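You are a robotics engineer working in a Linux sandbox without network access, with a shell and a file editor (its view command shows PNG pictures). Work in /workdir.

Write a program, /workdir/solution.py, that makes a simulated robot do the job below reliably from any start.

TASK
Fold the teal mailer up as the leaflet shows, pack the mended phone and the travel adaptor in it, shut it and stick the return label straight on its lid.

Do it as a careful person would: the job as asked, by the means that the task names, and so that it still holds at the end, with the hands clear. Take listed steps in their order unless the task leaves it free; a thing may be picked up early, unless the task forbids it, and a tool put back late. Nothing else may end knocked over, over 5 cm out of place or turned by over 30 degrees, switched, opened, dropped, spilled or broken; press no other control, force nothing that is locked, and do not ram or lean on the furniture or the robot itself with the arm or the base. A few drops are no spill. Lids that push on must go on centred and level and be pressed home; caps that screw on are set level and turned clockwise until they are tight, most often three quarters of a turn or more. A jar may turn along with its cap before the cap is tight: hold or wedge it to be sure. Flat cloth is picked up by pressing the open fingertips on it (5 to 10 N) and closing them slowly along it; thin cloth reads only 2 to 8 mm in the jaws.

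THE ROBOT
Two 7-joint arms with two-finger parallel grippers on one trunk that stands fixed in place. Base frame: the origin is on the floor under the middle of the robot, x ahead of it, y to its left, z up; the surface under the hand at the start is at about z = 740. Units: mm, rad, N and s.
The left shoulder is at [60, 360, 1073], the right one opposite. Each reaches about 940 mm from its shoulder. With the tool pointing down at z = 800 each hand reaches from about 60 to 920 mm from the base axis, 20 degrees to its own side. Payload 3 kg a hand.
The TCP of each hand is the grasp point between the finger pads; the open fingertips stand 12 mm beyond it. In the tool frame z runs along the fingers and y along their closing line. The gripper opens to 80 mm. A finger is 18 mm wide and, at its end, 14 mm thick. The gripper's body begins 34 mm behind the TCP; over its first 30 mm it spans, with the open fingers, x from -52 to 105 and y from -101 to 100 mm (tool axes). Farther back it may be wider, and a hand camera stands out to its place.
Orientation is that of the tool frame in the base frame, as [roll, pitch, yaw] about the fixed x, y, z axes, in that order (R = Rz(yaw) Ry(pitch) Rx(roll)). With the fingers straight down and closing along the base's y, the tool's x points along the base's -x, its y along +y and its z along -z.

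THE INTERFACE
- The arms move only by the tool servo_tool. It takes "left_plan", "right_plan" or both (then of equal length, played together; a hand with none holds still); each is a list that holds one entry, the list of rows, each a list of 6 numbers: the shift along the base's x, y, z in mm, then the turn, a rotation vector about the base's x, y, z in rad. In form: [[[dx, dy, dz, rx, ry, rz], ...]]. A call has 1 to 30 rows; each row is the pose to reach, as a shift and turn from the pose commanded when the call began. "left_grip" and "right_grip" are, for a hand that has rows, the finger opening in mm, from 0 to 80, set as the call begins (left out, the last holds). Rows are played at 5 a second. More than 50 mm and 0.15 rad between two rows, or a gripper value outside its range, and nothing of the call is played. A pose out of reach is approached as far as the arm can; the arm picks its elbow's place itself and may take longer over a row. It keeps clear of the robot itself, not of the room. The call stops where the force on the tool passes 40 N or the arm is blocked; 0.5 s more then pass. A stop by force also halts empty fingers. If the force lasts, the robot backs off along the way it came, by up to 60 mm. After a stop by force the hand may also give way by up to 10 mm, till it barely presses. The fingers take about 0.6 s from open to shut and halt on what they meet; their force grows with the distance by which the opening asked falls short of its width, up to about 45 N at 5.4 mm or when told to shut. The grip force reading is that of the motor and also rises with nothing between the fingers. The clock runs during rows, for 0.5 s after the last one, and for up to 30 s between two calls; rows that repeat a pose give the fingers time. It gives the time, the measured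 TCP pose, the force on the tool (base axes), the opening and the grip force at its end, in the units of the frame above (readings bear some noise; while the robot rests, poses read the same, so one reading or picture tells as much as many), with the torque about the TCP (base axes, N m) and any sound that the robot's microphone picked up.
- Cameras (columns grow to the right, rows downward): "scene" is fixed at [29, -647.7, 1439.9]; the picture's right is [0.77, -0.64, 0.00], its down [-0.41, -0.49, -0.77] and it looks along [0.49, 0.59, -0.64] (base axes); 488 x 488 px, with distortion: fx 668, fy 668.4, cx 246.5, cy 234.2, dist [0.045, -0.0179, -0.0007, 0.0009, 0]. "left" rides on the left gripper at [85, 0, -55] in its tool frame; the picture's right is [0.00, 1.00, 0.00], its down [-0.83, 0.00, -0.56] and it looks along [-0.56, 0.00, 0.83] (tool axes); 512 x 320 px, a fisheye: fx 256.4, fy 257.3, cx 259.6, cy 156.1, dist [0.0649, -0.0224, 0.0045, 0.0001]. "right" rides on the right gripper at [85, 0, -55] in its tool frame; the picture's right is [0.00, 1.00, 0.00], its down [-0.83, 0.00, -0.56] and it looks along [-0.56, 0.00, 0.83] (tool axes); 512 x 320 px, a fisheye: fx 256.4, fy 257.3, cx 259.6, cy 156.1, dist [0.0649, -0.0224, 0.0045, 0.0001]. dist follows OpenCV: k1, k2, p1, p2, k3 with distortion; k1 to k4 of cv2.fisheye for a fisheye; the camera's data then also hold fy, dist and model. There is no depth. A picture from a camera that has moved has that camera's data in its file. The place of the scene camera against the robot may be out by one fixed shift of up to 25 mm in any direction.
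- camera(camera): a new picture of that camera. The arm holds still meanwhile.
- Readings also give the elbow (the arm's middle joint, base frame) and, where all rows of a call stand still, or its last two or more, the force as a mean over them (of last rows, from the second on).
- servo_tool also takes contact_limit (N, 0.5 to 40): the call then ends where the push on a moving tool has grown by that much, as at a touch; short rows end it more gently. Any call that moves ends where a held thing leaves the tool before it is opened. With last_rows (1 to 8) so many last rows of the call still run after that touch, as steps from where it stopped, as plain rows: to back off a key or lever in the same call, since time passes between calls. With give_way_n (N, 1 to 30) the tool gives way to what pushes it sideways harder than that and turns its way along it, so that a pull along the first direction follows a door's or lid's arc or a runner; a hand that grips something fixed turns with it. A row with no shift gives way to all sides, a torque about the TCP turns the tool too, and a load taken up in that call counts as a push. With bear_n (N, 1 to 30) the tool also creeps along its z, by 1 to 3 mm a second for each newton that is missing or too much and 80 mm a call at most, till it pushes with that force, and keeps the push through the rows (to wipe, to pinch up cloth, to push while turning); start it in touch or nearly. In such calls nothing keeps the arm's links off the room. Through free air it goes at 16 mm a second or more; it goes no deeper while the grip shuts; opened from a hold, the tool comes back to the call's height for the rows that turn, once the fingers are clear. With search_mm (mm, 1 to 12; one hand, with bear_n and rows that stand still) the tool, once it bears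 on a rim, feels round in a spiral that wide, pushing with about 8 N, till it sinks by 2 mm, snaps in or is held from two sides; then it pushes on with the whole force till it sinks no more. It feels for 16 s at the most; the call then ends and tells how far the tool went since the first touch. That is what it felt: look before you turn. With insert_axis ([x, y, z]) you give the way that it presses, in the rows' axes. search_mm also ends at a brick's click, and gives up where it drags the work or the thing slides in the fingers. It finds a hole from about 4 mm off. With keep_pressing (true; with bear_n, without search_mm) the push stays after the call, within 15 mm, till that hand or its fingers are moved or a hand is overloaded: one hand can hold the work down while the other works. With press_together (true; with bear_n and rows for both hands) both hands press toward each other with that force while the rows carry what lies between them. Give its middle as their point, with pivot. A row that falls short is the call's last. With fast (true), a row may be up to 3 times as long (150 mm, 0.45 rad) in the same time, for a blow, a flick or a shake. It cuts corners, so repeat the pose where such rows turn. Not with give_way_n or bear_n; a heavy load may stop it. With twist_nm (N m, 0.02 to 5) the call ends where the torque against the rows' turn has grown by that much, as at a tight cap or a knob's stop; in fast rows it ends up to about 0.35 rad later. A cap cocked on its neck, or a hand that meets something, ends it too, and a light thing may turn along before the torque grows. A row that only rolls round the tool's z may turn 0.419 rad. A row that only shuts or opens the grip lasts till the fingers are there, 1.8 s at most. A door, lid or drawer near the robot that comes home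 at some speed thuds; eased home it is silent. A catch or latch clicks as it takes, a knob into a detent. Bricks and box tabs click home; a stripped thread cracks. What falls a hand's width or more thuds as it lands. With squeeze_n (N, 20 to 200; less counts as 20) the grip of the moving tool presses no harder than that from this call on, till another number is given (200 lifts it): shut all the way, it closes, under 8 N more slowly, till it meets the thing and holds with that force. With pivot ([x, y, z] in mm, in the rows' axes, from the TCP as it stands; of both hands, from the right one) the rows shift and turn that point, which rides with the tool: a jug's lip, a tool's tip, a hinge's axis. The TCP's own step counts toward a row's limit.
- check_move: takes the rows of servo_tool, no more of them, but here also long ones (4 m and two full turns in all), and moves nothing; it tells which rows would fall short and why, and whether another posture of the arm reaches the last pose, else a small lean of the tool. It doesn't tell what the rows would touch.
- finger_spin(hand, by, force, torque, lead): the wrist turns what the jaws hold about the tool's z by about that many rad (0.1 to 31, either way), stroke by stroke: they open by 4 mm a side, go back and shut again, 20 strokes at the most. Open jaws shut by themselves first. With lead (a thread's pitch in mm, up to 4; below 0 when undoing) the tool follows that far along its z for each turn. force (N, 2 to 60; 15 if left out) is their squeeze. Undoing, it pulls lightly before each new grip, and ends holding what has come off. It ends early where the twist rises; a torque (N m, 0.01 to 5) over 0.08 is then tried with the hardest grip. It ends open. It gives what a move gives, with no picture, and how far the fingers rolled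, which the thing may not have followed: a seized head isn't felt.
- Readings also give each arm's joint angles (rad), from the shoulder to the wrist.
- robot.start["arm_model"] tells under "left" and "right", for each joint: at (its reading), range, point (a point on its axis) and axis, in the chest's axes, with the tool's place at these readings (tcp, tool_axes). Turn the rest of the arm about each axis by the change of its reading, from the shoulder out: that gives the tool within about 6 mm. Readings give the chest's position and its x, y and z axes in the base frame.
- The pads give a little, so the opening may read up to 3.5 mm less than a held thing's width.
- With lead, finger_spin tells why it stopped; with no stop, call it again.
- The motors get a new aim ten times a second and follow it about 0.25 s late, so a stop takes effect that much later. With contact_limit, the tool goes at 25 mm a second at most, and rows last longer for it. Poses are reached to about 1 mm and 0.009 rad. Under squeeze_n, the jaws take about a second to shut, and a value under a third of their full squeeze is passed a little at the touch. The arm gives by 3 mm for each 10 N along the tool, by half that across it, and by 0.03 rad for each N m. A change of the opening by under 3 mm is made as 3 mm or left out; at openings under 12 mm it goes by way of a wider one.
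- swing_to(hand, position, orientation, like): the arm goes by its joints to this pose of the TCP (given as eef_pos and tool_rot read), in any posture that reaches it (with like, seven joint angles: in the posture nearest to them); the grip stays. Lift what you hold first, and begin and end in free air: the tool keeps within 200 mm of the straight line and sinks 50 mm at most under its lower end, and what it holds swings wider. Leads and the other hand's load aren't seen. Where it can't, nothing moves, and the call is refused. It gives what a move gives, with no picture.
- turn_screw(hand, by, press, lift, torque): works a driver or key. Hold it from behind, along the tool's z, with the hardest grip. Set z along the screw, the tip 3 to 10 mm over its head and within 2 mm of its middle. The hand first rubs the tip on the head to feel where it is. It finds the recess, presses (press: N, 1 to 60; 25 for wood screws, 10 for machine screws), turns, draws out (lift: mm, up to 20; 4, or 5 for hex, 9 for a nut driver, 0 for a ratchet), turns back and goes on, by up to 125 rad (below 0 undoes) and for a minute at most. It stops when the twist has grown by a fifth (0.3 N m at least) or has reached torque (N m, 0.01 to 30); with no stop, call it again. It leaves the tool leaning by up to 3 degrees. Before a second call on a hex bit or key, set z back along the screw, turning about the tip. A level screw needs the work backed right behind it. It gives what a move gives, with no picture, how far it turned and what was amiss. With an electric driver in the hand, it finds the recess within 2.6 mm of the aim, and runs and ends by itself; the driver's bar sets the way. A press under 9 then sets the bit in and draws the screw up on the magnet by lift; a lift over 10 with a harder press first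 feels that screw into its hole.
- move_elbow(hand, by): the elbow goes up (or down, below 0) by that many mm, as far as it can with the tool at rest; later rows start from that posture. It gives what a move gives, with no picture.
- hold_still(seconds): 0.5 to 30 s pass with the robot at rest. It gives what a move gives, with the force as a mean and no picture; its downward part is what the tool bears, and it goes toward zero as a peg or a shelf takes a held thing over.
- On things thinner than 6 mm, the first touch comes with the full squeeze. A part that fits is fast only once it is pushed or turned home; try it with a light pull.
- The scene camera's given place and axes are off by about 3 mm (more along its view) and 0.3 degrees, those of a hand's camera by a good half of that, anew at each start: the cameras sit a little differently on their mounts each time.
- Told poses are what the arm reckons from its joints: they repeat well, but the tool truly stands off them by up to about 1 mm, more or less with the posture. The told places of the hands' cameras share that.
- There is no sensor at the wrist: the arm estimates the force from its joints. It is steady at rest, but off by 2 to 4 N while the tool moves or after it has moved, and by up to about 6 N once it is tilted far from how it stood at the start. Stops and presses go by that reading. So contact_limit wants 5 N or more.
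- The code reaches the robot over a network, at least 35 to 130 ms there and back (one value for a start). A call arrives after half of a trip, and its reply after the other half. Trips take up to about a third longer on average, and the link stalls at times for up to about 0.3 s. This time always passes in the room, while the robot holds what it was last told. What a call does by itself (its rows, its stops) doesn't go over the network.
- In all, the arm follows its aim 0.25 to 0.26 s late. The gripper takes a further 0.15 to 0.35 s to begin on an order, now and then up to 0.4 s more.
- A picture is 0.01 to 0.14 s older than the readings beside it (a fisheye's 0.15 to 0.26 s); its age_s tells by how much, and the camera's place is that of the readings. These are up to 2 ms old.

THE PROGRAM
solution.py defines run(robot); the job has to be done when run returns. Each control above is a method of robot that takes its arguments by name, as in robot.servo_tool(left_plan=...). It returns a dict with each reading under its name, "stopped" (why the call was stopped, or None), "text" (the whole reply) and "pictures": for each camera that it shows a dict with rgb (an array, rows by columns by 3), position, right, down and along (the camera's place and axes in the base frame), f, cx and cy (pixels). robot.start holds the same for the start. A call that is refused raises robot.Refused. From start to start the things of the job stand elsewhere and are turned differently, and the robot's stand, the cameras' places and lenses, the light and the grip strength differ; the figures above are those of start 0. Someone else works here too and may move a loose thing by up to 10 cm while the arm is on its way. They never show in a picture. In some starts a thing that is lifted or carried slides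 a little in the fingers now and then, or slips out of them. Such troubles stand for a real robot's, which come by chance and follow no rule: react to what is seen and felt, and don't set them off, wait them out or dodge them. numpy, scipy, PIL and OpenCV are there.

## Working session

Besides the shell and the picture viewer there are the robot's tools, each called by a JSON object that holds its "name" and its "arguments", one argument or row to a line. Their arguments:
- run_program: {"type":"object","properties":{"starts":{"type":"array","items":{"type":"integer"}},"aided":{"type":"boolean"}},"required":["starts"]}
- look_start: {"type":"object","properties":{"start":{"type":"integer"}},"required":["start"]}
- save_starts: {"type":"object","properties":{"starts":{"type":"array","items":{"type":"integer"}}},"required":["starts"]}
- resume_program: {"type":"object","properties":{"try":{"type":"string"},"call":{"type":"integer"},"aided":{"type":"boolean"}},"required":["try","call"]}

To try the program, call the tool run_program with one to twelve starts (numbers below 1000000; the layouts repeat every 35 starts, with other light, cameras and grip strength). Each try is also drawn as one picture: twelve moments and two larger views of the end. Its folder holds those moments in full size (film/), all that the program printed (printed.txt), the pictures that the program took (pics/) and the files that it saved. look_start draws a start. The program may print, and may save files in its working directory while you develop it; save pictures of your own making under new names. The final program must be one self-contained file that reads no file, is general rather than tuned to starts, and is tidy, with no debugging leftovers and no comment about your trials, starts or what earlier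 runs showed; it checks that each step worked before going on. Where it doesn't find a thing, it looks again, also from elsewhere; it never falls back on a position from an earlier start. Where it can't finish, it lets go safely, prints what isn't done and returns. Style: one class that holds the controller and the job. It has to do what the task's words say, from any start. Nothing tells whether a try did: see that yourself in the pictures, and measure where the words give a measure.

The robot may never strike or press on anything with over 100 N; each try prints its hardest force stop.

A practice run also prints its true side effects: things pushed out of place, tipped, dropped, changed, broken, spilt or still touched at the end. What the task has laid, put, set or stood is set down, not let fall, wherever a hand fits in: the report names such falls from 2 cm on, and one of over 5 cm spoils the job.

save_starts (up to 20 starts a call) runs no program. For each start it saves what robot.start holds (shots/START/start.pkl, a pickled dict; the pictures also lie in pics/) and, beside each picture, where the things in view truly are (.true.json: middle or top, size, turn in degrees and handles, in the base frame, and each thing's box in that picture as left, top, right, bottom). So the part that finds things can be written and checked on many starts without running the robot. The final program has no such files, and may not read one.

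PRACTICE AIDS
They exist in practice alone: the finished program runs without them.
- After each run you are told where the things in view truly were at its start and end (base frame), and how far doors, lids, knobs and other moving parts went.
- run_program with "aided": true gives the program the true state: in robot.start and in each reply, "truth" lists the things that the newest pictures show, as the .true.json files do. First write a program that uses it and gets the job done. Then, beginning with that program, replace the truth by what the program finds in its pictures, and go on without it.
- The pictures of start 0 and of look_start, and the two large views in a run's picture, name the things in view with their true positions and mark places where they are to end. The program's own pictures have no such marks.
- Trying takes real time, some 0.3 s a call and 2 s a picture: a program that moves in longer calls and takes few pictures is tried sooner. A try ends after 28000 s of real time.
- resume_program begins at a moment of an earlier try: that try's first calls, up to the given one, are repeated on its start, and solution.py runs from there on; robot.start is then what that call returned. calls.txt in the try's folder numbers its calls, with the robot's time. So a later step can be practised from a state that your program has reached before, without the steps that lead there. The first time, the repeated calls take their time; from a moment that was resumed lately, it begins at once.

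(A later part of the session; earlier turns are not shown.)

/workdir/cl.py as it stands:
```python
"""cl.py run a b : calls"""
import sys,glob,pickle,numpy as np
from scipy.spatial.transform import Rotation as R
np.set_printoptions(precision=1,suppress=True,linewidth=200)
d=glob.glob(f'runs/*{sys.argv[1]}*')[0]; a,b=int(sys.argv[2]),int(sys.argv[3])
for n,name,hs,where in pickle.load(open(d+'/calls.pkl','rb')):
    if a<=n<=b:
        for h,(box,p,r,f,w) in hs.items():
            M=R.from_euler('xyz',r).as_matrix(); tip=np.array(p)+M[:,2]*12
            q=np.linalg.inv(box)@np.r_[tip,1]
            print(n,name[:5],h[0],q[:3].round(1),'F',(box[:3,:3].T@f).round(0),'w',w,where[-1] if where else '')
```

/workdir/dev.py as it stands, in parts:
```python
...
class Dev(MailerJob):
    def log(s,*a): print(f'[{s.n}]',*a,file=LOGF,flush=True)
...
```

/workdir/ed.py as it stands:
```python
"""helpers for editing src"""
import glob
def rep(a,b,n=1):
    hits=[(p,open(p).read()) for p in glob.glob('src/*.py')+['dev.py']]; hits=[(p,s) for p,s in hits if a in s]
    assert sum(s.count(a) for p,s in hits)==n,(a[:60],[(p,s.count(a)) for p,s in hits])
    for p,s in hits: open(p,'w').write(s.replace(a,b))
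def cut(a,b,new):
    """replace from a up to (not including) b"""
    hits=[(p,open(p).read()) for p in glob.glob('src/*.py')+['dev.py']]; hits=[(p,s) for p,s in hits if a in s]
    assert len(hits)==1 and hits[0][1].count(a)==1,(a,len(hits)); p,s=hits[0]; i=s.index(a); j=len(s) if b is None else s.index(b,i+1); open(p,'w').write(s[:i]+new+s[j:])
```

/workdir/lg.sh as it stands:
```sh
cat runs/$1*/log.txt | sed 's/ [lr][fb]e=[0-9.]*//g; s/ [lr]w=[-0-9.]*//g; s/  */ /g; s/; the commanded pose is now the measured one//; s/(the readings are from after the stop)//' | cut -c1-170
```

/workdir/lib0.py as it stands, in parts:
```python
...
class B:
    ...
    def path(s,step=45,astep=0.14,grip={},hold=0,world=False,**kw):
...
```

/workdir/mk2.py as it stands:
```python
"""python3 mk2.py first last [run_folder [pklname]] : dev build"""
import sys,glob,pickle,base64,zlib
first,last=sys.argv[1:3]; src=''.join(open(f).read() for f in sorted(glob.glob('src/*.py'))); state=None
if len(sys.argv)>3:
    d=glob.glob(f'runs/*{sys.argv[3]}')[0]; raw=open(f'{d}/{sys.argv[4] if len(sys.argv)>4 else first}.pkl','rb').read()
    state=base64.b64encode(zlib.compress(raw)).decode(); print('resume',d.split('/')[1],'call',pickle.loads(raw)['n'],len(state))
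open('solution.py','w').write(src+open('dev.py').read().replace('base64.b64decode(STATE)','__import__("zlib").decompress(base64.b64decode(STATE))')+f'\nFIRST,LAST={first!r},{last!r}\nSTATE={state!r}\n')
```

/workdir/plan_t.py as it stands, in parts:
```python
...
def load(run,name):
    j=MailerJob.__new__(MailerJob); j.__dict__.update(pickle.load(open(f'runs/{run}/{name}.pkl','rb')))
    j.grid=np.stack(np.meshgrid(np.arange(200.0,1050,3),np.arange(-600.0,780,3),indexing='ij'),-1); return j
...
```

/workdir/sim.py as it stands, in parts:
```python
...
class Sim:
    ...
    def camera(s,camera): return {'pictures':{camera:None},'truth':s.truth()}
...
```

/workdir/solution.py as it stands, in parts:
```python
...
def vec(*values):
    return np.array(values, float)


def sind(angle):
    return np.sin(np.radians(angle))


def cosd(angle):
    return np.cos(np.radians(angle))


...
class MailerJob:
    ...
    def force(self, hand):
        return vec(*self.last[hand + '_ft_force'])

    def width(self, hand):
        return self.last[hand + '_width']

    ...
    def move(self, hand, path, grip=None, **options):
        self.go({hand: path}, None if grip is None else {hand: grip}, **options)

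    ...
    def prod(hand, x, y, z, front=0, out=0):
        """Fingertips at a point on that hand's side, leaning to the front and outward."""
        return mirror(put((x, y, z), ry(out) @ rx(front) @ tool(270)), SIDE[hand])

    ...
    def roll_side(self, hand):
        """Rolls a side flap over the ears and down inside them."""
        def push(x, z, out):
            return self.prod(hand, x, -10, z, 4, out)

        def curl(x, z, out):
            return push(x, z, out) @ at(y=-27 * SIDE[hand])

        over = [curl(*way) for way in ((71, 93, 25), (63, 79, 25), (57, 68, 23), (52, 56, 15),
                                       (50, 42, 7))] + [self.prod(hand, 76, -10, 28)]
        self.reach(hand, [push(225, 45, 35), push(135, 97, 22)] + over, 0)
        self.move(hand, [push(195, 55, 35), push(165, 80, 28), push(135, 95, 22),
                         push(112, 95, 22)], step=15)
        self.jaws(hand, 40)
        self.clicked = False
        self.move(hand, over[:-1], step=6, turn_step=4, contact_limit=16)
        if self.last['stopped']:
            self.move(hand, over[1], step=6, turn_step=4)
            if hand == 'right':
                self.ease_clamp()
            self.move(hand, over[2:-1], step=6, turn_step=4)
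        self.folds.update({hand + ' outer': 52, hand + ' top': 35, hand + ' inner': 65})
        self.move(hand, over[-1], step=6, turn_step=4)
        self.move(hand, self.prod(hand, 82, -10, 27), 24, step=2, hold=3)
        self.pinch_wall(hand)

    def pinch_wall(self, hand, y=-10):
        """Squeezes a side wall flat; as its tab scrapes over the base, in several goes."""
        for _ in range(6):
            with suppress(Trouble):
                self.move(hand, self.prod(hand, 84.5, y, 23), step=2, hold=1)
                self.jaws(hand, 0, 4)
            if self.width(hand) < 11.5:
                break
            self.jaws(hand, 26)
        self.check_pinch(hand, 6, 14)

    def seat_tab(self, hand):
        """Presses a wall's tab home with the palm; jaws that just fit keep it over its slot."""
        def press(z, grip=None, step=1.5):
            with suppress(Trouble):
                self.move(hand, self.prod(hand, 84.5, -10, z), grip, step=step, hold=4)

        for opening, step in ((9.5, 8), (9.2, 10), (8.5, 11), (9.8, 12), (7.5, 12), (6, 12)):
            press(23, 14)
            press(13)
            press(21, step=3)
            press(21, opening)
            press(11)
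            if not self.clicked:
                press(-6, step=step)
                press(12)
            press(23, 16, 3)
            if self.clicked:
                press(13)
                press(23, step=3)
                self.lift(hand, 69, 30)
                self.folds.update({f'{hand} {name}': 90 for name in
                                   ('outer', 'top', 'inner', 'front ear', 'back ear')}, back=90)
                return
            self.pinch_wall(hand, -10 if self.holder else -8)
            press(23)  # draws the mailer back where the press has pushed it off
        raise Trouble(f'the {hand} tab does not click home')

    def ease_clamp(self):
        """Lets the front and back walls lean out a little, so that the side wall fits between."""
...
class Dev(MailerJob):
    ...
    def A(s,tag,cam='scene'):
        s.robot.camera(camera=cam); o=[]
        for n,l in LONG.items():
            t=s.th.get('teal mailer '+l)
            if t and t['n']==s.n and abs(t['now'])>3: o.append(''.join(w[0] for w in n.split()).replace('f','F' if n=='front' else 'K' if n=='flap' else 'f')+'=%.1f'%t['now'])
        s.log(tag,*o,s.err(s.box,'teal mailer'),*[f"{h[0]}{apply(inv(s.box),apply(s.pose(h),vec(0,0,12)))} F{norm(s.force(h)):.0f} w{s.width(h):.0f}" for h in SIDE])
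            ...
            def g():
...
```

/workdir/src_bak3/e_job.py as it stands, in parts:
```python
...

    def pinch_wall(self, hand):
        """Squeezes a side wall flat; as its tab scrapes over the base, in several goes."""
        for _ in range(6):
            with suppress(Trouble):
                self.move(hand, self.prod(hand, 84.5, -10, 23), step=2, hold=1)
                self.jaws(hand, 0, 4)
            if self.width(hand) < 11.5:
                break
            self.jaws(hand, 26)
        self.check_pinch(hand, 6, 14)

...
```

```bash
cd /workdir && cat > ps.py <<'E'
import glob,pickle,re,os,sys,numpy as np
from scipy.spatial.transform import Rotation as R
for d in sorted(sum((glob.glob(f'runs/{p}*') for p in sys.argv[1:]),[])):
    if not os.path.exists(d+'/calls.pkl'): continue
    C=pickle.load(open(d+'/calls.pkl','rb')); t=open(d+'/log.txt').read()
    clicks={int(n) for n in re.findall(r'\[(\d+)\] # [^\n]*heard: click',t)}; stops={int(n) for n in re.findall(r'\[(\d+)\] # [^\n]*passed its limit',t)}
    o=[]; prev={}
    for n,name,hs,where in C:
        if where and where[-1].startswith('press:'):
            h,(box,p,r,f,w)=list(hs.items())[0]; F=box[:3,:3].T@f; prev[n]=(w,F)
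            if (n in clicks or n in stops) and n-1 in prev:
                s=1 if h=='right' else -1
                o.append('%s%s%.1f/%.1f(%+.0f)'%(h[0],'C' if n in clicks and n in stops else 'c' if n in clicks else 'S',prev[n-1][0],w,s*prev[n-1][1][0]))
    print(d[14:],*o)
E
python3 ps.py 140 147 150; python3 cl.py 150_start3506 146 162 | cut -c1-90
```

```text
11 rC10.1/9.7(+7) lc14.2/9.6(-0)
12
13 rC11.2/9.8(+5) lc14.8/10.4(-1)
15 rS10.6/9.8(+7) rc9.6/11.5(+2) lS10.8/10.6(+2) lS10.3/10.3(+2) lS11.3/9.4(+1) lc9.4/9.6(-1)
16 rC10.3/9.9(+5) lS12.1/9.7(-1) lc9.7/10.6(-0)
20 rc14.3/14.3(-1) lc14.3/9.5(+3)
22 rS10.6/9.7(+8) rS11.0/9.9(+8) rc9.9/11.2(+1) lc14.2/14.4(+1)
24 rS12.5/10.8(+9) rS10.2/9.8(+5) rc9.8/10.1(+2)
25 rS10.6/9.9(+10) rc14.1/14.1(+2) lS10.6/10.4(+5) lS10.2/10.2(+4) lc9.2/9.5(-1)
26 rS10.9/10.2(+8) rc10.2/10.9(+3) lC9.4/9.4(+6)
6 rc9.7/10.8(+1) lS11.0/9.3(-3) lS9.3/10.3(+0) lc14.2/14.2(-0)
7 rS10.7/9.8(+6) rS10.9/10.0(+7) rc10.0/10.7(+2) lS10.8/10.7(+1) lS11.7/9.4(+7) lc9.4/16.4(+8)
1046 rC10.2/9.9(+7) lc14.3/14.3(-1)
1049 rC9.9/9.7(+5) lS12.2/9.9(+0) lc9.9/10.3(+0)
2108 rS10.6/10.3(+6) rS9.5/9.5(+8) rS9.2/9.2(+5) rS10.4/9.7(+8) rS9.2/9.2(+5) rS9.2/9.2(+6)
2117 rc9.3/10.5(+1) lC9.3/9.3(+2)
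2123 rS10.5/9.5(+7) rS11.0/9.8(+7) rc9.8/10.5(+3) lc14.2/14.2(-1)
3506
3507 rC9.9/9.5(+4) lc15.3/9.7(+0)
3508 rC10.3/9.5(+5) lS10.3/9.9(+2) lc9.9/9.5(-1)
3511 rC10.1/9.8(+7) lc14.4/14.4(+1)
3513 rS9.1/9.1(+9) rc9.1/16.1(+7) lS10.6/10.2(+8) lS11.0/10.7(+6) lc9.4/9.7(+2)
3515 rc9.3/10.2(+3) lC9.3/9.3(+3)
3516 lc15.1/9.7(+0)
3517 rc9.4/10.5(+0) lS10.7/10.7(-0) lS10.7/10.7(-1) lc9.4/9.7(-0)
3520 rS10.8/9.9(+7) rS11.3/9.8(+7) rc9.8/10.8(+2) lS10.6/10.5(+7) lS10.9/10.6(+9) lS10.4/9.4(+7) lc9.4/9.7(+1)
3522 rS9.8/9.8(+10) rS10.3/9.6(+9) rS9.6/9.5(+8) rS10.5/10.0(+6) rS9.4/9.1(+10) rS9.2/9.1(+9)
3523 rC9.2/9.5(+7) lc14.2/14.2(+2)
3525 rC9.9/9.5(+8) lS10.6/9.5(+8) lc9.5/9.9(+4)
147 servo l [-259.5   12.9  227.8] F [ 0.  1. -3.] w 0.0 reach:449
148 servo r [ 50.3 -31.7  31.3] F [-0. -2.  2.] w 2.5 fold_front:1252
149 servo r [ 50.  -57.6  36.4] F [-2.  1. -1.] w 2.4 fold_front:1253
150 servo r [49.9 -7.2 36.1] F [-2.  1.  1.] w 2.4 fold_front:1254
151 servo r [ 49.7 -65.4  33.8] F [-1.  2.  2.] w 2.4 fold_front:1256
152 servo r [ 49.9 -65.3  33.8] F [-1.  2.  2.] w 14.4 release:1191
153 servo r [ 49.8 -65.4  33.8] F [-0.  2.  2.] w 2.5 release:1192
154 servo r [ 49.9 -65.3  33.8] F [-0.  2.  2.] w 14.5 release:1191
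155 servo r [ 49.9 -65.3  33.8] F [-1.  2.  2.] w 3.1 release:1192
156 servo r [ 49.9 -65.2  33.7] F [-1.  2.  1.] w 14.2 release:1191
157 servo r [ 50.  -65.1  33.7] F [-0.  2.  1.] w 2.9 release:1192
158 servo r [ 50.1 -65.1  33.7] F [-1.  2.  1.] w 25.8 release:1195
159 servo r [ 50.3 -81.9  69.7] F [-1.  1. -2.] w 25.8 part:1202
160 servo r [ 50.3 -81.9  69.7] F [-1.  1. -1.] w 2.5 part:1203
161 servo r [ 49.8 -65.5  33.5] F [-2. -1.  2.] w 2.5 part:1206
162 servo r [ 50.  -65.4  33.5] F [-2. -0.  1.] w 14.5 release:1191
```

```bash
cd /workdir && python3 cl.py 150_start3522 328 344 | cut -c1-90; cat > exp.py <<'E'
def experiment(s):
    hand='right'
    def press(z, grip=None, step=1.5):
        with suppress(Trouble):
            s.move(hand, s.prod(hand, 84.5, -10, z), grip, step=step, hold=4)
        s.A(f'z{z} g{grip} {(s.box[:3,:3].T@s.force(hand)).round()} w{s.width(hand)} gf{s.last["right_grasp_force"]}')
    s.clicked=False
    for opening in (9.5,9.2,10):
        press(23,14); press(21,opening); press(13); press(13,14); press(7)
        if s.clicked: break
        press(23,16,3); s.pinch_wall(hand)
E
python3 mk2.py experiment experiment 150_start3522 roll_right && cat exp.py >> solution.py
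```

```text
328 servo r [ 81.5 -10.2  27. ] F [-1.  0.  1.] w 24.4 roll_side:1422
329 servo r [ 83.6 -10.   23.1] F [-0.  1.  2.] w 24.3 pinch_wall:1429
330 servo r [ 84.8 -10.3  23.1] F [4. 2. 1.] w 8.8 pinch_wall:1430
331 servo l [-72.1 -28.3  52.2] F [2. 3. 5.] w 45.9 ease_clamp:1467
332 servo l [-72.2 -28.3  52.2] F [2. 3. 5.] w 45.9 ease_clamp:1469
333 servo l [-72.3 -28.7  52.4] F [2. 4. 3.] w 45.8 ease_clamp:1469
334 servo r [84.  -9.9 22.9] F [0. 2. 1.] w 14.0 press:1440
335 servo r [82.6 -9.4 21.1] F [ 4. -0. 18.] w 14.0 press:1440
336 servo r [84.  -9.9 21.5] F [2. 1. 1.] w 14.0 press:1440
337 servo r [84.3 -9.6 21.5] F [2. 2. 3.] w 9.4 press:1440
338 servo r [84.1 -9.4 21.1] F [10. -3. 23.] w 9.8 press:1440
339 servo r [84.1 -8.  21.2] F [4. 1. 6.] w 9.8 press:1440
340 servo r [84.1 -8.  21.2] F [2. 2. 3.] w 9.6 press:1440
341 servo r [84.1 -8.  21.1] F [ 6.  2. 22.] w 9.6 press:1440
342 servo r [ 84.1 -10.   22.4] F [ 1.  3. -1.] w 15.9 press:1440
343 servo r [84.2 -7.7 22.3] F [ 2.  2. -0.] w 15.9 pinch_wall:1429
344 servo r [84.6 -8.2 22.1] F [4. 2. 0.] w 9.1 pinch_wall:1430
resume 150_start3522 call 318 314768
```

{"name": "resume_program", "arguments": {
  "try": "150_start3522",
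  "call": 330,
  "aided": true
}}

```text
start 3522: the program ran to its end; ended at 579 s after 44 calls; force stops 0; side effects: ret box front is still touched; ret box left front ear is still touched; ret box left back ear is still touched; ret box right side is still touched; ret box right inner is still touched; picture: runs/151_start3522/film.png
truly, at the start (base frame, mm): teal mailer middle [492.0, -27.0, 741.0], turned -78.0 degrees; mended phone middle [698.0, 176.0, 748.0], turned -167.0 degrees; teal mailer inside top [496.0, -26.0, 743.0], turned -78.0 degrees; travel adaptor middle [561.0, 293.0, 751.0], turned 45.0 degrees; return label middle [519.0, -379.0, 815.0], turned -78.0 degrees; label feeder middle [569.0, -369.0, 777.0], turned -78.0 degrees; teal mailer right inner wall middle [531.0, -212.0, 741.0], turned to -0.0 degrees (shut 90.0, open 0.0); teal mailer right wall top middle [524.0, -178.0, 741.0], turned to -0.0 degrees (shut 90.0, open 0.0); teal mailer right outer wall middle [517.0, -144.0, 741.0], turned to -0.0 degrees (shut 90.0, open 0.0); teal mailer right front ear middle [435.0, -149.0, 741.0], turned to -0.0 degrees (shut 90.0, open 0.0); teal mailer right back ear middle [594.0, -115.0, 741.0], turned to 0.0 degrees (shut 90.0, open 0.0); teal mailer front wall middle [411.0, -44.0, 741.0], turned to -0.0 degrees (shut 90.0, open 0.0); teal mailer right lid wing middle [674.0, -91.0, 741.0], turned to 0.0 degrees (shut 90.0, open 0.0); teal mailer left inner wall middle [454.0, 158.0, 741.0], turned to -0.0 degrees (shut 90.0, open 0.0); teal mailer back wall middle [574.0, -10.0, 741.0], turned to -0.0 degrees (shut 90.0, open 0.0); teal mailer left wall top middle [461.0, 125.0, 741.0], turned to -0.0 degrees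 (shut 90.0, open 0.0)
truly, at the end (base frame, mm): teal mailer middle [535.0, 140.0, 742.0], turned -91.0 degrees; mended phone middle [782.0, 421.0, 748.0], turned -90.0 degrees; teal mailer inside top [539.0, 140.0, 743.0], turned -91.0 degrees; travel adaptor middle [776.0, 325.0, 751.0], turned 87.0 degrees; teal mailer right outer wall middle [534.0, 52.0, 774.0], turned to 90.2 degrees (shut 90.0, open 0.0); teal mailer right inner wall middle [534.0, 59.0, 777.0], turned to 114.1 degrees (shut 90.0, open 0.0); teal mailer right front ear middle [506.0, 56.0, 772.0], turned to 89.7 degrees (shut 90.0, open 0.0); teal mailer left front ear middle [508.0, 230.0, 771.0], turned to 80.3 degrees (shut 90.0, open 0.0); teal mailer right wall top middle [534.0, 56.0, 807.0], turned to 65.8 degrees (shut 90.0, open 0.0); teal mailer right back ear middle [562.0, 55.0, 772.0], turned to 89.7 degrees (shut 90.0, open 0.0); teal mailer left back ear middle [565.0, 228.0, 771.0], turned to 81.5 degrees (shut 90.0, open 0.0); teal mailer left outer wall middle [537.0, 260.0, 742.0], turned to 0.7 degrees (shut 90.0, open 0.0); teal mailer front wall middle [485.0, 141.0, 773.0], turned to 91.4 degrees (shut 90.0, open 0.0); teal mailer left wall top middle [538.0, 295.0, 742.0], turned to 0.0 degrees (shut 90.0, open 0.0); teal mailer right lid wing middle [584.0, 40.0, 855.0], turned to -1.4 degrees (shut 90.0, open 0.0); teal mailer left lid wing middle [588.0, 240.0, 854.0], turned to -2.8 degrees (shut 90.0, open 0.0)
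truly, parts that move: teal mailer right inner wall turns from 90 (shut) to 0 (open) degrees: -0 at the start, -0.1 to 123.1 on the way, 114.1 at the end; teal mailer right wall top turns from 90 (shut) to 0 (open) degrees: -0 at the start, -0.1 to 68.9 on the way, 65.8 at the end; teal mailer right outer wall turns from 90 (shut) to 0 (open) degrees: -0 at the start, -1.6 to 90.5 on the way, 90.2 at the end; teal mailer right front ear turns from 90 (shut) to 0 (open) degrees: -0 at the start, -0.3 to 136.2 on the way, 89.7 at the end; teal mailer right back ear turns from 90 (shut) to 0 (open) degrees: 0 at the start, -0.5 to 146.4 on the way, 89.7 at the end; teal mailer front wall turns from 90 (shut) to 0 (open) degrees: -0 at the start, -0 to 122.2 on the way, 91.4 at the end; teal mailer right lid wing turns from 90 (shut) to 0 (open) degrees: 0 at the start, -13.6 to 0.3 on the way, -1.4 at the end; teal mailer left inner wall turns from 90 (shut) to 0 (open) degrees: -0 at the start, -0 to -0 on the way, 0 at the end
The mailer is folded, packed, shut and labelled.
```

```bash
cd /workdir; sh lg.sh 151
```

```text
[320] z23 g14 [ 1. -0. 2.] w14.0 gf0.6 F=91.4 ro=90.3 rt=52.6 ri=121.0 (-1.2 -1.0 -0.1) l[-71.6 -27.6 50.6] F20 w47 r[ 83.6 -10.1 23.5] F2 w14
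[321] # ['stopped in row 6 (right hand): the held thing left the tool']
[322] # ['stopped in row 6 (right hand): the held thing left the tool']
[324] z21 g9.5 [5. 2. 2.] w8.8 gf30.0 F=91.4 ro=90.4 rt=58.1 ri=121.4 (-1.2 -1.0 -0.1) l[-71.7 -27.6 50.6] F20 w47 r[85.1 -9.7 22.1] F6 w9
[326] z13 gNone [11. -2. 20.] w8.8 gf30.3 F=91.4 ro=90.4 rt=59.1 ri=120.4 (-1.2 -1.0 -0.1) l[-71.7 -27.6 50.6] F19 w47 r[85. -9.7 22. ] F23 w9
[328] z13 g14 [ 0. -0. 0.] w14.0 gf0.3 F=91.4 ro=90.3 rt=57.6 ri=118.3 (-1.2 -1.0 -0.1) l[-71.8 -27.6 50.6] F20 w47 r[ 84.9 -10. 22.3] F0 w14
[330] z7 gNone [ 7. -5. 30.] w14.0 gf0.1 F=91.4 ro=90.1 rt=67.7 ri=106.9 (-1.2 -1.0 -0.1) l[-71.8 -27.6 50.7] F21 w47 r[83.3 -9.1 21.2] F31 w14
[332] z23 g16 [-0. -0. 0.] w17.2 gf0.8 F=91.4 ro=90.1 rt=66.4 ri=107.8 (-1.2 -1.0 -0.1) l[-72. -27.6 50.7] F19 w47 r[84.7 -9.4 22.9] F0 w17
[336] z23 g14 [1. 1. 0.] w14.2 gf0.5 F=91.4 ro=90.0 rt=60.5 ri=114.5 (-1.2 -1.0 -0.1) l[-71.9 -27.6 50.7] F19 w47 r[84.2 -9.4 23. ] F1 w14
[338] z21 g9.2 [4. 1. 4.] w9.4 gf2.4 F=91.4 ro=90.4 rt=60.6 ri=118.8 (-1.2 -1.0 -0.1) l[-71.8 -27.6 50.7] F19 w47 r[ 84.9 -10. 22. ] F5 w9
[340] z13 gNone [ 7. -3. 20.] w9.9 gf4.8 F=91.4 ro=90.3 rt=65.2 ri=113.6 (-1.2 -1.0 -0.1) l[-71.8 -27.6 50.7] F22 w47 r[84.8 -9.4 21.4] F21 w10
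[342] z13 g14 [1. 1. 0.] w14.4 gf0.3 F=91.4 ro=90.1 rt=63.3 ri=112.8 (-1.2 -1.0 -0.1) l[-71.9 -27.6 50.7] F19 w47 r[85. -9.5 21.9] F1 w14
[344] z7 gNone [12. -4. 32.] w14.4 gf1.3 F=91.3 ro=90.0 rt=68.9 ri=105.8 (-1.2 -1.0 -0.1) l[-71.8 -27.6 50.7] F21 w47 r[83.5 -8.8 21.1] F34 w14
[346] z23 g16 [2. 1. 1.] w14.4 gf0.5 F=91.3 ro=89.9 rt=67.7 ri=107.9 (-1.2 -1.0 -0.1) l[-72. -27.5 50.7] F20 w47 r[84.4 -9.5 22.8] F2 w14
[350] z23 g14 [2. 2. 1.] w14.3 gf0.4 F=91.4 ro=90.0 rt=61.7 ri=114.1 (-1.2 -1.0 -0.1) l[-72.2 -27.3 50.7] F19 w47 r[ 84.7 -10. 23.1] F2 w14
[352] z21 g10 [4. 3. 3.] w9.1 gf10.2 F=91.4 ro=90.3 rt=62.1 ri=117.6 (-1.2 -1.0 -0.1) l[-72. -27.3 50.7] F22 w47 r[85.1 -9.9 21.8] F6 w9
[354] z13 gNone [ 9. -3. 19.] w10.1 gf1.0 F=91.4 ro=90.3 rt=66.2 ri=112.3 (-1.2 -1.0 -0.1) l[-72.1 -27.4 50.7] F21 w47 r[84.5 -9.7 21.3] F22 w10
[356] z13 g14 [ 8. -3. 19.] w14.3 gf0.5 F=91.4 ro=90.2 rt=67.0 ri=108.4 (-1.2 -1.0 -0.1) l[-72.1 -27.4 50.7] F21 w47 r[84.1 -9.5 21. ] F21 w14
[358] z7 gNone [13. -6. 31.] w14.3 gf0.5 F=91.3 ro=90.1 rt=68.8 ri=106.3 (-1.2 -1.0 -0.1) l[-72.1 -27.4 50.7] F20 w47 r[83.8 -9.4 20.8] F34 w14
[360] z23 g16 [ 0. 1. -2.] w14.4 gf0.5 F=91.4 ro=90.0 rt=67.2 ri=108.3 (-1.2 -1.0 -0.1) l[-72.2 -27.2 50.7] F19 w47 r[84.3 -9.7 22.5] F2 w14
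```

```bash
cd /workdir && cat > exp0.py <<'E'
def tab(s,tag,hand='right'):
    s.robot.camera(camera='scene'); g=lambda n:s.th['teal mailer '+n]['now']
    a=np.cumsum([g(hand+' outer wall'),g(hand+' wall top'),g(hand+' inner wall')]); L=vec(63,6.8,64.3)
    s.log(tag,(s.box[:3,:3].T@s.force(hand)).round(),'w',s.width(hand),'gf',s.last[hand+'_grasp_force'],'tab %.1f %.1f'%(88.3+L@cosd(a),1.5+L@sind(a)),'F',g('front wall'),'b',g('back wall'))
def presser(s,hand='right'):
    def press(z, grip=None, step=1.5,**k):
        with suppress(Trouble):
            s.move(hand, s.prod(hand, 84.5, -10, z), grip, step=step, hold=4,**k)
        tab(s,f'z{z} g{grip}',hand)
    s.clicked=False
    return press
E
cat > exp.py <<'E'
def experiment(s):
    press=presser(s); s.ease_clamp()
    for k in ({},dict(squeeze_n=20)):
        press(23,14); press(15); press(11,0,0.4,**k); press(7,14,0.5)
        if s.clicked: break
E
python3 mk2.py experiment experiment 150_start3522 roll_right && cat exp0.py exp.py >> solution.py
```

```text
resume 150_start3522 call 318 314768
```

{"name": "resume_program", "arguments": {
  "try": "150_start3522",
  "call": 330,
  "aided": true
}}

```text
start 3522: the program ran to its end; ended at 553 s after 19 calls; force stops 0; side effects: ret box left front ear is still touched; ret box left back ear is still touched; ret box right roll is still touched; picture: runs/152_start3522/film.png
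truly, at the start (base frame, mm): teal mailer middle [492.0, -27.0, 741.0], turned -78.0 degrees; mended phone middle [698.0, 176.0, 748.0], turned -167.0 degrees; teal mailer inside top [496.0, -26.0, 743.0], turned -78.0 degrees; travel adaptor middle [561.0, 293.0, 751.0], turned 45.0 degrees; return label middle [519.0, -379.0, 815.0], turned -78.0 degrees; label feeder middle [569.0, -369.0, 777.0], turned -78.0 degrees; teal mailer right inner wall middle [531.0, -212.0, 741.0], turned to -0.0 degrees (shut 90.0, open 0.0); teal mailer right wall top middle [524.0, -178.0, 741.0], turned to -0.0 degrees (shut 90.0, open 0.0); teal mailer right outer wall middle [517.0, -144.0, 741.0], turned to -0.0 degrees (shut 90.0, open 0.0); teal mailer right front ear middle [435.0, -149.0, 741.0], turned to -0.0 degrees (shut 90.0, open 0.0); teal mailer right back ear middle [594.0, -115.0, 741.0], turned to 0.0 degrees (shut 90.0, open 0.0); teal mailer front wall middle [411.0, -44.0, 741.0], turned to -0.0 degrees (shut 90.0, open 0.0); teal mailer right lid wing middle [674.0, -91.0, 741.0], turned to 0.0 degrees (shut 90.0, open 0.0); teal mailer left inner wall middle [454.0, 158.0, 741.0], turned to -0.0 degrees (shut 90.0, open 0.0); teal mailer back wall middle [574.0, -10.0, 741.0], turned to -0.0 degrees (shut 90.0, open 0.0); teal mailer left wall top middle [461.0, 125.0, 741.0], turned to -0.0 degrees (shut 90.0, open 0.0)
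truly, at the end (base frame, mm): teal mailer middle [535.0, 141.0, 741.0], turned -91.0 degrees; mended phone middle [782.0, 421.0, 748.0], turned -90.0 degrees; teal mailer inside top [539.0, 141.0, 743.0], turned -91.0 degrees; travel adaptor middle [776.0, 325.0, 751.0], turned 87.0 degrees; teal mailer right outer wall middle [534.0, 53.0, 773.0], turned to 89.9 degrees (shut 90.0, open 0.0); teal mailer right inner wall middle [534.0, 61.0, 776.0], turned to 105.9 degrees (shut 90.0, open 0.0); teal mailer right front ear middle [506.0, 57.0, 771.0], turned to 89.5 degrees (shut 90.0, open 0.0); teal mailer left front ear middle [508.0, 230.0, 771.0], turned to 80.5 degrees (shut 90.0, open 0.0); teal mailer right wall top middle [534.0, 56.0, 806.0], turned to 70.4 degrees (shut 90.0, open 0.0); teal mailer left back ear middle [565.0, 229.0, 771.0], turned to 82.0 degrees (shut 90.0, open 0.0); teal mailer left outer wall middle [537.0, 261.0, 742.0], turned to 0.6 degrees (shut 90.0, open 0.0); teal mailer front wall middle [484.0, 142.0, 773.0], turned to 90.5 degrees (shut 90.0, open 0.0); teal mailer left wall top middle [537.0, 296.0, 742.0], turned to 0.0 degrees (shut 90.0, open 0.0); teal mailer right lid wing middle [585.0, 41.0, 854.0], turned to -1.5 degrees (shut 90.0, open 0.0); teal mailer left lid wing middle [588.0, 241.0, 854.0], turned to -2.8 degrees (shut 90.0, open 0.0); teal mailer back wall middle [586.0, 141.0, 773.0], turned to 91.4 degrees (shut 90.0, open 0.0)
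truly, parts that move: teal mailer right inner wall turns from 90 (shut) to 0 (open) degrees: -0 at the start, -0 to 123.1 on the way, 105.9 at the end; teal mailer right wall top turns from 90 (shut) to 0 (open) degrees: -0 at the start, -0 to 70.7 on the way, 70.4 at the end; teal mailer right outer wall turns from 90 (shut) to 0 (open) degrees: -0 at the start, -0 to 90.5 on the way, 89.9 at the end; teal mailer right front ear turns from 90 (shut) to 0 (open) degrees: -0 at the start, -0 to 90 on the way, 89.5 at the end; teal mailer right back ear turns from 90 (shut) to 0 (open) degrees: 0 at the start, 0 to 0 on the way, 0 at the end; teal mailer front wall turns from 90 (shut) to 0 (open) degrees: -0 at the start, -0 to 91.4 on the way, 90.5 at the end; teal mailer right lid wing turns from 90 (shut) to 0 (open) degrees: 0 at the start, -2.1 to 0 on the way, -1.5 at the end; teal mailer left inner wall turns from 90 (shut) to 0 (open) degrees: -0 at the start, -0 to -0 on the way, -0 at the end
The mailer is folded, packed, shut and labelled.
```

```bash
cd /workdir; sh lg.sh 152
```

```text
[323] z23 g14 [-0. 3. 1.] w 14.0 gf 0.6 tab 76.2 4.5 F 91.2 b 91.4
[325] z15 gNone [ 2. -0. 14.] w 14.2 gf 0.8 tab 75.0 3.0 F 91.0 b 91.3
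[327] z11 g0 [ 8. -2. 24.] w 10.1 gf 25.5 tab 80.1 2.6 F 90.9 b 91.3
[329] z7 g14 [11. -7. 32.] w 14.2 gf 0.0 tab 76.6 2.7 F 90.6 b 91.4
[331] z23 g14 [ 0. 1. -1.] w 14.4 gf 1.0 tab 76.5 3.3 F 90.8 b 91.3
[333] z15 gNone [ 1. 2. 12.] w 14.3 gf 0.3 tab 76.1 2.8 F 90.7 b 91.3
[335] z11 g0 [ 7. -1. 22.] w 11.2 gf 16.9 tab 78.9 2.7 F 90.7 b 91.3
[337] z7 g14 [11. -4. 32.] w 14.2 gf 0.1 tab 77.7 2.6 F 90.5 b 91.4
```

```bash
cd /workdir && sed -i 's/s.prod(hand, 84.5, -10, z)/s.prod(hand, 85+0.22*max(22-z,0), -10-0.13*max(22-z,0), z)/' exp0.py && cat > exp.py <<'E'
def experiment(s):
    press=presser(s); s.ease_clamp()
    for opening in (9.2,8.5,7.5):
        press(23,14); press(22,opening); press(14,step=2); 
        if not s.clicked: press(6)
        if s.clicked: break
        press(23,step=3)
E
python3 mk2.py experiment experiment 150_start3522 roll_right && cat exp0.py exp.py >> solution.py
```

```text
resume 150_start3522 call 318 314768
```

{"name": "resume_program", "arguments": {
  "try": "150_start3522",
  "call": 330,
  "aided": true
}}

```text
start 3522: the program ran to its end; ended at 560 s after 33 calls; force stops 0; side effects: ret box front is still touched; ret box left front ear is still touched; ret box left back ear is still touched; ret box right side is still touched; ret box right inner is still touched; ret box right roll is still touched; picture: runs/153_start3522/film.png
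truly, at the start (base frame, mm): teal mailer middle [492.0, -27.0, 741.0], turned -78.0 degrees; mended phone middle [698.0, 176.0, 748.0], turned -167.0 degrees; teal mailer inside top [496.0, -26.0, 743.0], turned -78.0 degrees; travel adaptor middle [561.0, 293.0, 751.0], turned 45.0 degrees; return label middle [519.0, -379.0, 815.0], turned -78.0 degrees; label feeder middle [569.0, -369.0, 777.0], turned -78.0 degrees; teal mailer right inner wall middle [531.0, -212.0, 741.0], turned to -0.0 degrees (shut 90.0, open 0.0); teal mailer right wall top middle [524.0, -178.0, 741.0], turned to -0.0 degrees (shut 90.0, open 0.0); teal mailer right outer wall middle [517.0, -144.0, 741.0], turned to -0.0 degrees (shut 90.0, open 0.0); teal mailer right front ear middle [435.0, -149.0, 741.0], turned to -0.0 degrees (shut 90.0, open 0.0); teal mailer right back ear middle [594.0, -115.0, 741.0], turned to 0.0 degrees (shut 90.0, open 0.0); teal mailer front wall middle [411.0, -44.0, 741.0], turned to -0.0 degrees (shut 90.0, open 0.0); teal mailer right lid wing middle [674.0, -91.0, 741.0], turned to 0.0 degrees (shut 90.0, open 0.0); teal mailer left inner wall middle [454.0, 158.0, 741.0], turned to -0.0 degrees (shut 90.0, open 0.0); teal mailer back wall middle [574.0, -10.0, 741.0], turned to -0.0 degrees (shut 90.0, open 0.0); teal mailer left wall top middle [461.0, 125.0, 741.0], turned to -0.0 degrees (shut 90.0, open 0.0)
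truly, at the end (base frame, mm): teal mailer middle [535.0, 141.0, 742.0], turned -91.0 degrees; mended phone middle [782.0, 421.0, 748.0], turned -90.0 degrees; teal mailer inside top [539.0, 141.0, 744.0], turned -91.0 degrees; travel adaptor middle [776.0, 325.0, 751.0], turned 87.0 degrees; teal mailer right outer wall middle [533.0, 53.0, 774.0], turned to 90.0 degrees (shut 90.0, open 0.0); teal mailer right inner wall middle [533.0, 59.0, 777.0], turned to 111.7 degrees (shut 90.0, open 0.0); teal mailer right front ear middle [505.0, 56.0, 772.0], turned to 89.5 degrees (shut 90.0, open 0.0); teal mailer left front ear middle [507.0, 230.0, 771.0], turned to 79.9 degrees (shut 90.0, open 0.0); teal mailer right wall top middle [533.0, 56.0, 807.0], turned to 68.3 degrees (shut 90.0, open 0.0); teal mailer left back ear middle [565.0, 229.0, 771.0], turned to 81.3 degrees (shut 90.0, open 0.0); teal mailer left outer wall middle [537.0, 261.0, 742.0], turned to 0.7 degrees (shut 90.0, open 0.0); teal mailer front wall middle [484.0, 142.0, 773.0], turned to 90.7 degrees (shut 90.0, open 0.0); teal mailer left wall top middle [537.0, 296.0, 742.0], turned to 0.0 degrees (shut 90.0, open 0.0); teal mailer right lid wing middle [584.0, 40.0, 855.0], turned to -1.4 degrees (shut 90.0, open 0.0); teal mailer left lid wing middle [588.0, 241.0, 854.0], turned to -2.8 degrees (shut 90.0, open 0.0); teal mailer back wall middle [585.0, 140.0, 774.0], turned to 91.3 degrees (shut 90.0, open 0.0)
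truly, parts that move: teal mailer right inner wall turns from 90 (shut) to 0 (open) degrees: -0 at the start, -0 to 123.1 on the way, 111.7 at the end; teal mailer right wall top turns from 90 (shut) to 0 (open) degrees: -0 at the start, -0 to 69.8 on the way, 68.3 at the end; teal mailer right outer wall turns from 90 (shut) to 0 (open) degrees: -0 at the start, -0 to 90.5 on the way, 90 at the end; teal mailer right front ear turns from 90 (shut) to 0 (open) degrees: -0 at the start, -0 to 90.1 on the way, 89.5 at the end; teal mailer right back ear turns from 90 (shut) to 0 (open) degrees: 0 at the start, 0 to 0 on the way, 0 at the end; teal mailer front wall turns from 90 (shut) to 0 (open) degrees: -0 at the start, -0 to 91.4 on the way, 90.7 at the end; teal mailer right lid wing turns from 90 (shut) to 0 (open) degrees: 0 at the start, -2.1 to 0 on the way, -1.4 at the end; teal mailer left inner wall turns from 90 (shut) to 0 (open) degrees: -0 at the start, -0 to -0 on the way, -0 at the end
The mailer is folded, packed, shut and labelled.
```

```bash
cd /workdir; sh lg.sh 153
```

```text
[323] z23 g14 [-0. 3. 0.] w 14.0 gf 0.7 tab 77.6 4.3 F 91.2 b 91.4
[325] z22 g9.2 [2. 3. 3.] w 10.1 gf 5.4 tab 80.1 4.0 F 91.2 b 91.4
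[327] z14 gNone [ 3. 2. 18.] w 9.8 gf 4.6 tab 80.7 3.7 F 91.2 b 91.4
[329] z6 gNone [ 3. 3. 32.] w 10.7 gf 6.9 tab 79.9 2.6 F 91.0 b 91.3
[331] z23 gNone [4. 2. 0.] w 9.8 gf 4.6 tab 81.2 2.7 F 91.0 b 91.3
[333] z23 g14 [-0. 3. -0.] w 15.0 gf 0.2 tab 76.6 3.5 F 91.0 b 91.4
[335] z22 g8.5 [2. 2. 2.] w 9.2 gf 4.1 tab 81.9 3.2 F 90.9 b 91.4
[337] z14 gNone [ 3. 1. 17.] w 9.4 gf 4.9 tab 81.8 2.8 F 90.9 b 91.3
[339] z6 gNone [ 2. 3. 32.] w 9.8 gf 5.5 tab 81.2 2.6 F 90.8 b 91.3
[341] z23 gNone [ 1. 2. -0.] w 9.4 gf 4.7 tab 82.0 2.7 F 90.8 b 91.3
[343] z23 g14 [-1. 2. -1.] w 14.6 gf 0.2 tab 77.4 3.3 F 90.8 b 91.3
[345] z22 g7.5 [ 0. 2. -0.] w 9.1 gf 20.4 tab 81.9 3.1 F 90.8 b 91.3
[347] z14 gNone [ 3. 0. 16.] w 9.1 gf 19.8 tab 81.9 3.1 F 90.8 b 91.4
[349] z6 gNone [ 3. 2. 32.] w 9.4 gf 9.4 tab 82.0 2.6 F 90.7 b 91.3
[351] z23 gNone [-0. 2. -0.] w 9.4 gf 9.4 tab 82.0 2.7 F 90.7 b 91.3
```

```bash
cd /workdir && python3 - <<'E'
import glob,pickle,numpy as np
from scipy.spatial.transform import Rotation as R
np.set_printoptions(precision=2,suppress=True)
o={'left':[],'right':[]}
for d in sorted(glob.glob('runs/150*')+glob.glob('runs/147*')):
    C=pickle.load(open(d+'/calls.pkl','rb')); P={'left':[],'right':[]}
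    for n,name,hs,where in C:
        if where and where[-1].startswith('press:'):
            h,(box,p,r,f,w)=list(hs.items())[0]; tip=np.array(p)+R.from_euler('xyz',r).as_matrix()[:,2]*12
            P[h].append(((np.linalg.inv(box)@np.r_[tip,1])[:2]-0.15*(box[:3,:3].T@f)[:2])*((1 if h=='right' else -1),1))
    for h in P:
        if len(P[h])>1: o[h].append((P[h][1]-P[h][0])/9)
for h in o: print(h,np.mean(o[h],0),np.std(o[h],0))
E
python3 - <<'E'
exec(open('/workdir/ed.py').read())
cut("    def seat_tab(self, hand):","            if self.clicked:\n                press(13)",'''    def seat_tab(self, hand):
        """Presses a wall's tab home with the palm; jaws that just fit keep it over its slot."""
        def press(z, grip=None, step=1.5):
            x, y = (85, -10) + max(22 - z, 0) * yielding
            with suppress(Trouble):
                self.move(hand, self.prod(hand, x, y, z), grip, step=step, hold=4)

        # A pressing arm yields inward and to the back, so its aim leads the other way.
        yielding = vec(0.22, -0.13) if hand == 'right' else vec(0.12, -0.13)
        snug, opening = self.width(hand) + 1, 8.5
        for step in (9, 11, 12, 13, 14, 14):
            press(23, 14)
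            press(13)
            if not self.clicked:
                press(21.5, step=3)
                press(21.5, opening)
                press(11)
                if self.width(hand) > snug:
                    opening -= 0.7
                elif self.last[hand + '_grasp_force'] > 12:
                    opening += 0.5
            if not self.clicked:
                press(-6, step=step)
                press(12)
            press(23, 16, 3)
''')
rep("""            self.pinch_wall(hand, -10 if self.holder else -8)
            press(23)  # draws the mailer back where the press has pushed it off
""","""            self.pinch_wall(hand)
""")
rep("def pinch_wall(self, hand, y=-10):","def pinch_wall(self, hand):")
rep("self.prod(hand, 84.5, y, 23)","self.prod(hand, 84.5, -10, 23)")
E
cat > exp.py <<'E'
def experiment(s):
    s.ease_clamp(); s.clicked=False; mv=s.move
    def move(hand,path,grip=None,**k):
        try: mv(hand,path,grip,**k)
        finally:
            if np.ndim(path)==2 and path[2,3]<25: tab(s,'z%.0f'%(path[2,3]-12))
    s.move=move
    try: s.seat_tab('right')
    except Trouble as e: s.log(e)
    del s.move
E
python3 mk2.py experiment experiment 150_start3522 roll_right && cat exp0.py exp.py >> solution.py
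```

```text
left [-0.12  0.13] [0.09 0.09]
right [-0.2   0.11] [0.06 0.04]
resume 150_start3522 call 318 314768
```

{"name": "resume_program", "arguments": {
  "try": "150_start3522",
  "call": 330,
  "aided": true
}}

```text
start 3522: the program ran to its end; ended at 571 s after 30 calls; force stops 2, the hardest at 60 N; side effects: ret box left front ear is still touched; picture: runs/154_start3522/film.png
truly, at the start (base frame, mm): teal mailer middle [492.0, -27.0, 741.0], turned -78.0 degrees; mended phone middle [698.0, 176.0, 748.0], turned -167.0 degrees; teal mailer inside top [496.0, -26.0, 743.0], turned -78.0 degrees; travel adaptor middle [561.0, 293.0, 751.0], turned 45.0 degrees; return label middle [519.0, -379.0, 815.0], turned -78.0 degrees; label feeder middle [569.0, -369.0, 777.0], turned -78.0 degrees; teal mailer right inner wall middle [531.0, -212.0, 741.0], turned to -0.0 degrees (shut 90.0, open 0.0); teal mailer right wall top middle [524.0, -178.0, 741.0], turned to -0.0 degrees (shut 90.0, open 0.0); teal mailer right outer wall middle [517.0, -144.0, 741.0], turned to -0.0 degrees (shut 90.0, open 0.0); teal mailer right front ear middle [435.0, -149.0, 741.0], turned to -0.0 degrees (shut 90.0, open 0.0); teal mailer right back ear middle [594.0, -115.0, 741.0], turned to 0.0 degrees (shut 90.0, open 0.0); teal mailer front wall middle [411.0, -44.0, 741.0], turned to -0.0 degrees (shut 90.0, open 0.0); teal mailer right lid wing middle [674.0, -91.0, 741.0], turned to 0.0 degrees (shut 90.0, open 0.0); teal mailer left inner wall middle [454.0, 158.0, 741.0], turned to -0.0 degrees (shut 90.0, open 0.0); teal mailer back wall middle [574.0, -10.0, 741.0], turned to -0.0 degrees (shut 90.0, open 0.0); teal mailer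 left wall top middle [461.0, 125.0, 741.0], turned to -0.0 degrees (shut 90.0, open 0.0)
truly, at the end (base frame, mm): teal mailer middle [537.0, 139.0, 741.0], turned -91.0 degrees; mended phone middle [782.0, 421.0, 748.0], turned -90.0 degrees; teal mailer inside top [541.0, 139.0, 743.0], turned -91.0 degrees; travel adaptor middle [776.0, 325.0, 751.0], turned 87.0 degrees; teal mailer left front ear middle [510.0, 230.0, 772.0], turned to 76.0 degrees (shut 90.0, open 0.0); teal mailer right wall top middle [535.0, 54.0, 805.0], turned to 90.2 degrees (shut 90.0, open 0.0); teal mailer left back ear middle [568.0, 227.0, 771.0], turned to 80.5 degrees (shut 90.0, open 0.0); teal mailer right lid wing middle [586.0, 38.0, 854.0], turned to -1.4 degrees (shut 90.0, open 0.0); teal mailer left outer wall middle [540.0, 259.0, 742.0], turned to 0.5 degrees (shut 90.0, open 0.0); teal mailer right inner wall middle [535.0, 58.0, 774.0], turned to 89.2 degrees (shut 90.0, open 0.0); teal mailer right outer wall middle [534.0, 51.0, 773.0], turned to 89.6 degrees (shut 90.0, open 0.0); teal mailer right front ear middle [506.0, 55.0, 772.0], turned to 89.4 degrees (shut 90.0, open 0.0); teal mailer front wall middle [485.0, 141.0, 773.0], turned to 90.0 degrees (shut 90.0, open 0.0); teal mailer left lid wing middle [591.0, 238.0, 854.0], turned to -2.8 degrees (shut 90.0, open 0.0); teal mailer lid middle [588.0, 138.0, 854.0], turned to -1.1 degrees (shut 90.0, open 0.0); teal mailer left inner wall middle [542.0, 328.0, 742.0], turned to 0.0 degrees (shut 90.0, open 0.0)
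truly, parts that move: teal mailer right inner wall turns from 90 (shut) to 0 (open) degrees: -0 at the start, -0 to 123.1 on the way, 89.2 at the end; teal mailer right wall top turns from 90 (shut) to 0 (open) degrees: -0 at the start, -0 to 91 on the way, 90.2 at the end; teal mailer right outer wall turns from 90 (shut) to 0 (open) degrees: -0 at the start, -0 to 90.5 on the way, 89.6 at the end; teal mailer right front ear turns from 90 (shut) to 0 (open) degrees: -0 at the start, -0 to 90 on the way, 89.4 at the end; teal mailer right back ear turns from 90 (shut) to 0 (open) degrees: 0 at the start, 0 to 0 on the way, 0 at the end; teal mailer front wall turns from 90 (shut) to 0 (open) degrees: -0 at the start, -0 to 91.4 on the way, 90 at the end; teal mailer right lid wing turns from 90 (shut) to 0 (open) degrees: 0 at the start, -2.1 to 0 on the way, -1.4 at the end; teal mailer left inner wall turns from 90 (shut) to 0 (open) degrees: -0 at the start, -0 to -0 on the way, 0 at the end
The mailer is folded, packed, shut and labelled.
```

```bash
cd /workdir; sh lg.sh 154
```

```text
[327] z11 [ 2. 2. 19.] w 9.5 gf 4.7 tab 81.6 2.7 F 90.8 b 91.3
[328] # ['stopped in row 3 (right hand): the force on the tool passed its limit at 54 N ']
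[329] z-6 [ 5. -2. 9.] w 9.5 gf 4.4 tab 81.7 2.6 F 90.6 b 91.3
[331] z12 [ 0. 4. 21.] w 9.4 gf 3.7 tab 81.9 2.6 F 90.6 b 91.3
[340] z11 [ 5. 1. 24.] w 9.2 gf 17.5 tab 82.1 2.6 F 90.1 b 90.9
[341] # ['heard: click', 'stopped in row 3 (right hand): the force on the tool passed its limit at 60 N ']
[342] z-6 [2. 1. 3.] w 9.5 gf 18.4 tab 82.1 0.1 F 90.2 b 90.8
[344] z12 [ 2. 3. 15.] w 9.5 gf 18.4 tab 81.9 0.1 F 90.2 b 90.8
```

```bash
cd /workdir && sed -i "s/'F',g('front wall')/'rt',g(hand+' wall top'),'F',g('front wall')/" exp0.py && python3 - <<'E'
s=open('/workdir/exp.py').read()
s=s.replace("    s.move=move\n","""    s.move('right',s.prod('right',76,-10,26),40,step=2,hold=3); tab(s,'open')
    for z in (12,4):
        with suppress(Trouble): s.move('right',s.prod('right',76+0.22*(22-z),-10-0.13*(22-z),z),step=2,hold=8)
        tab(s,f'pre{z}')
    s.move('right',s.prod('right',76,-10,28),step=3); tab(s,'up')
    s.move('right', s.prod('right', 82, -10, 27), 24, step=2, hold=3); s.pinch_wall('right'); tab(s,'pinched')
    s.move=move
""")
open('/workdir/exp.py','w').write(s)
E
python3 mk2.py experiment experiment 150_start3522 roll_right && cat exp0.py exp.py >> solution.py
```

```text
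resume 150_start3522 call 318 314768
```

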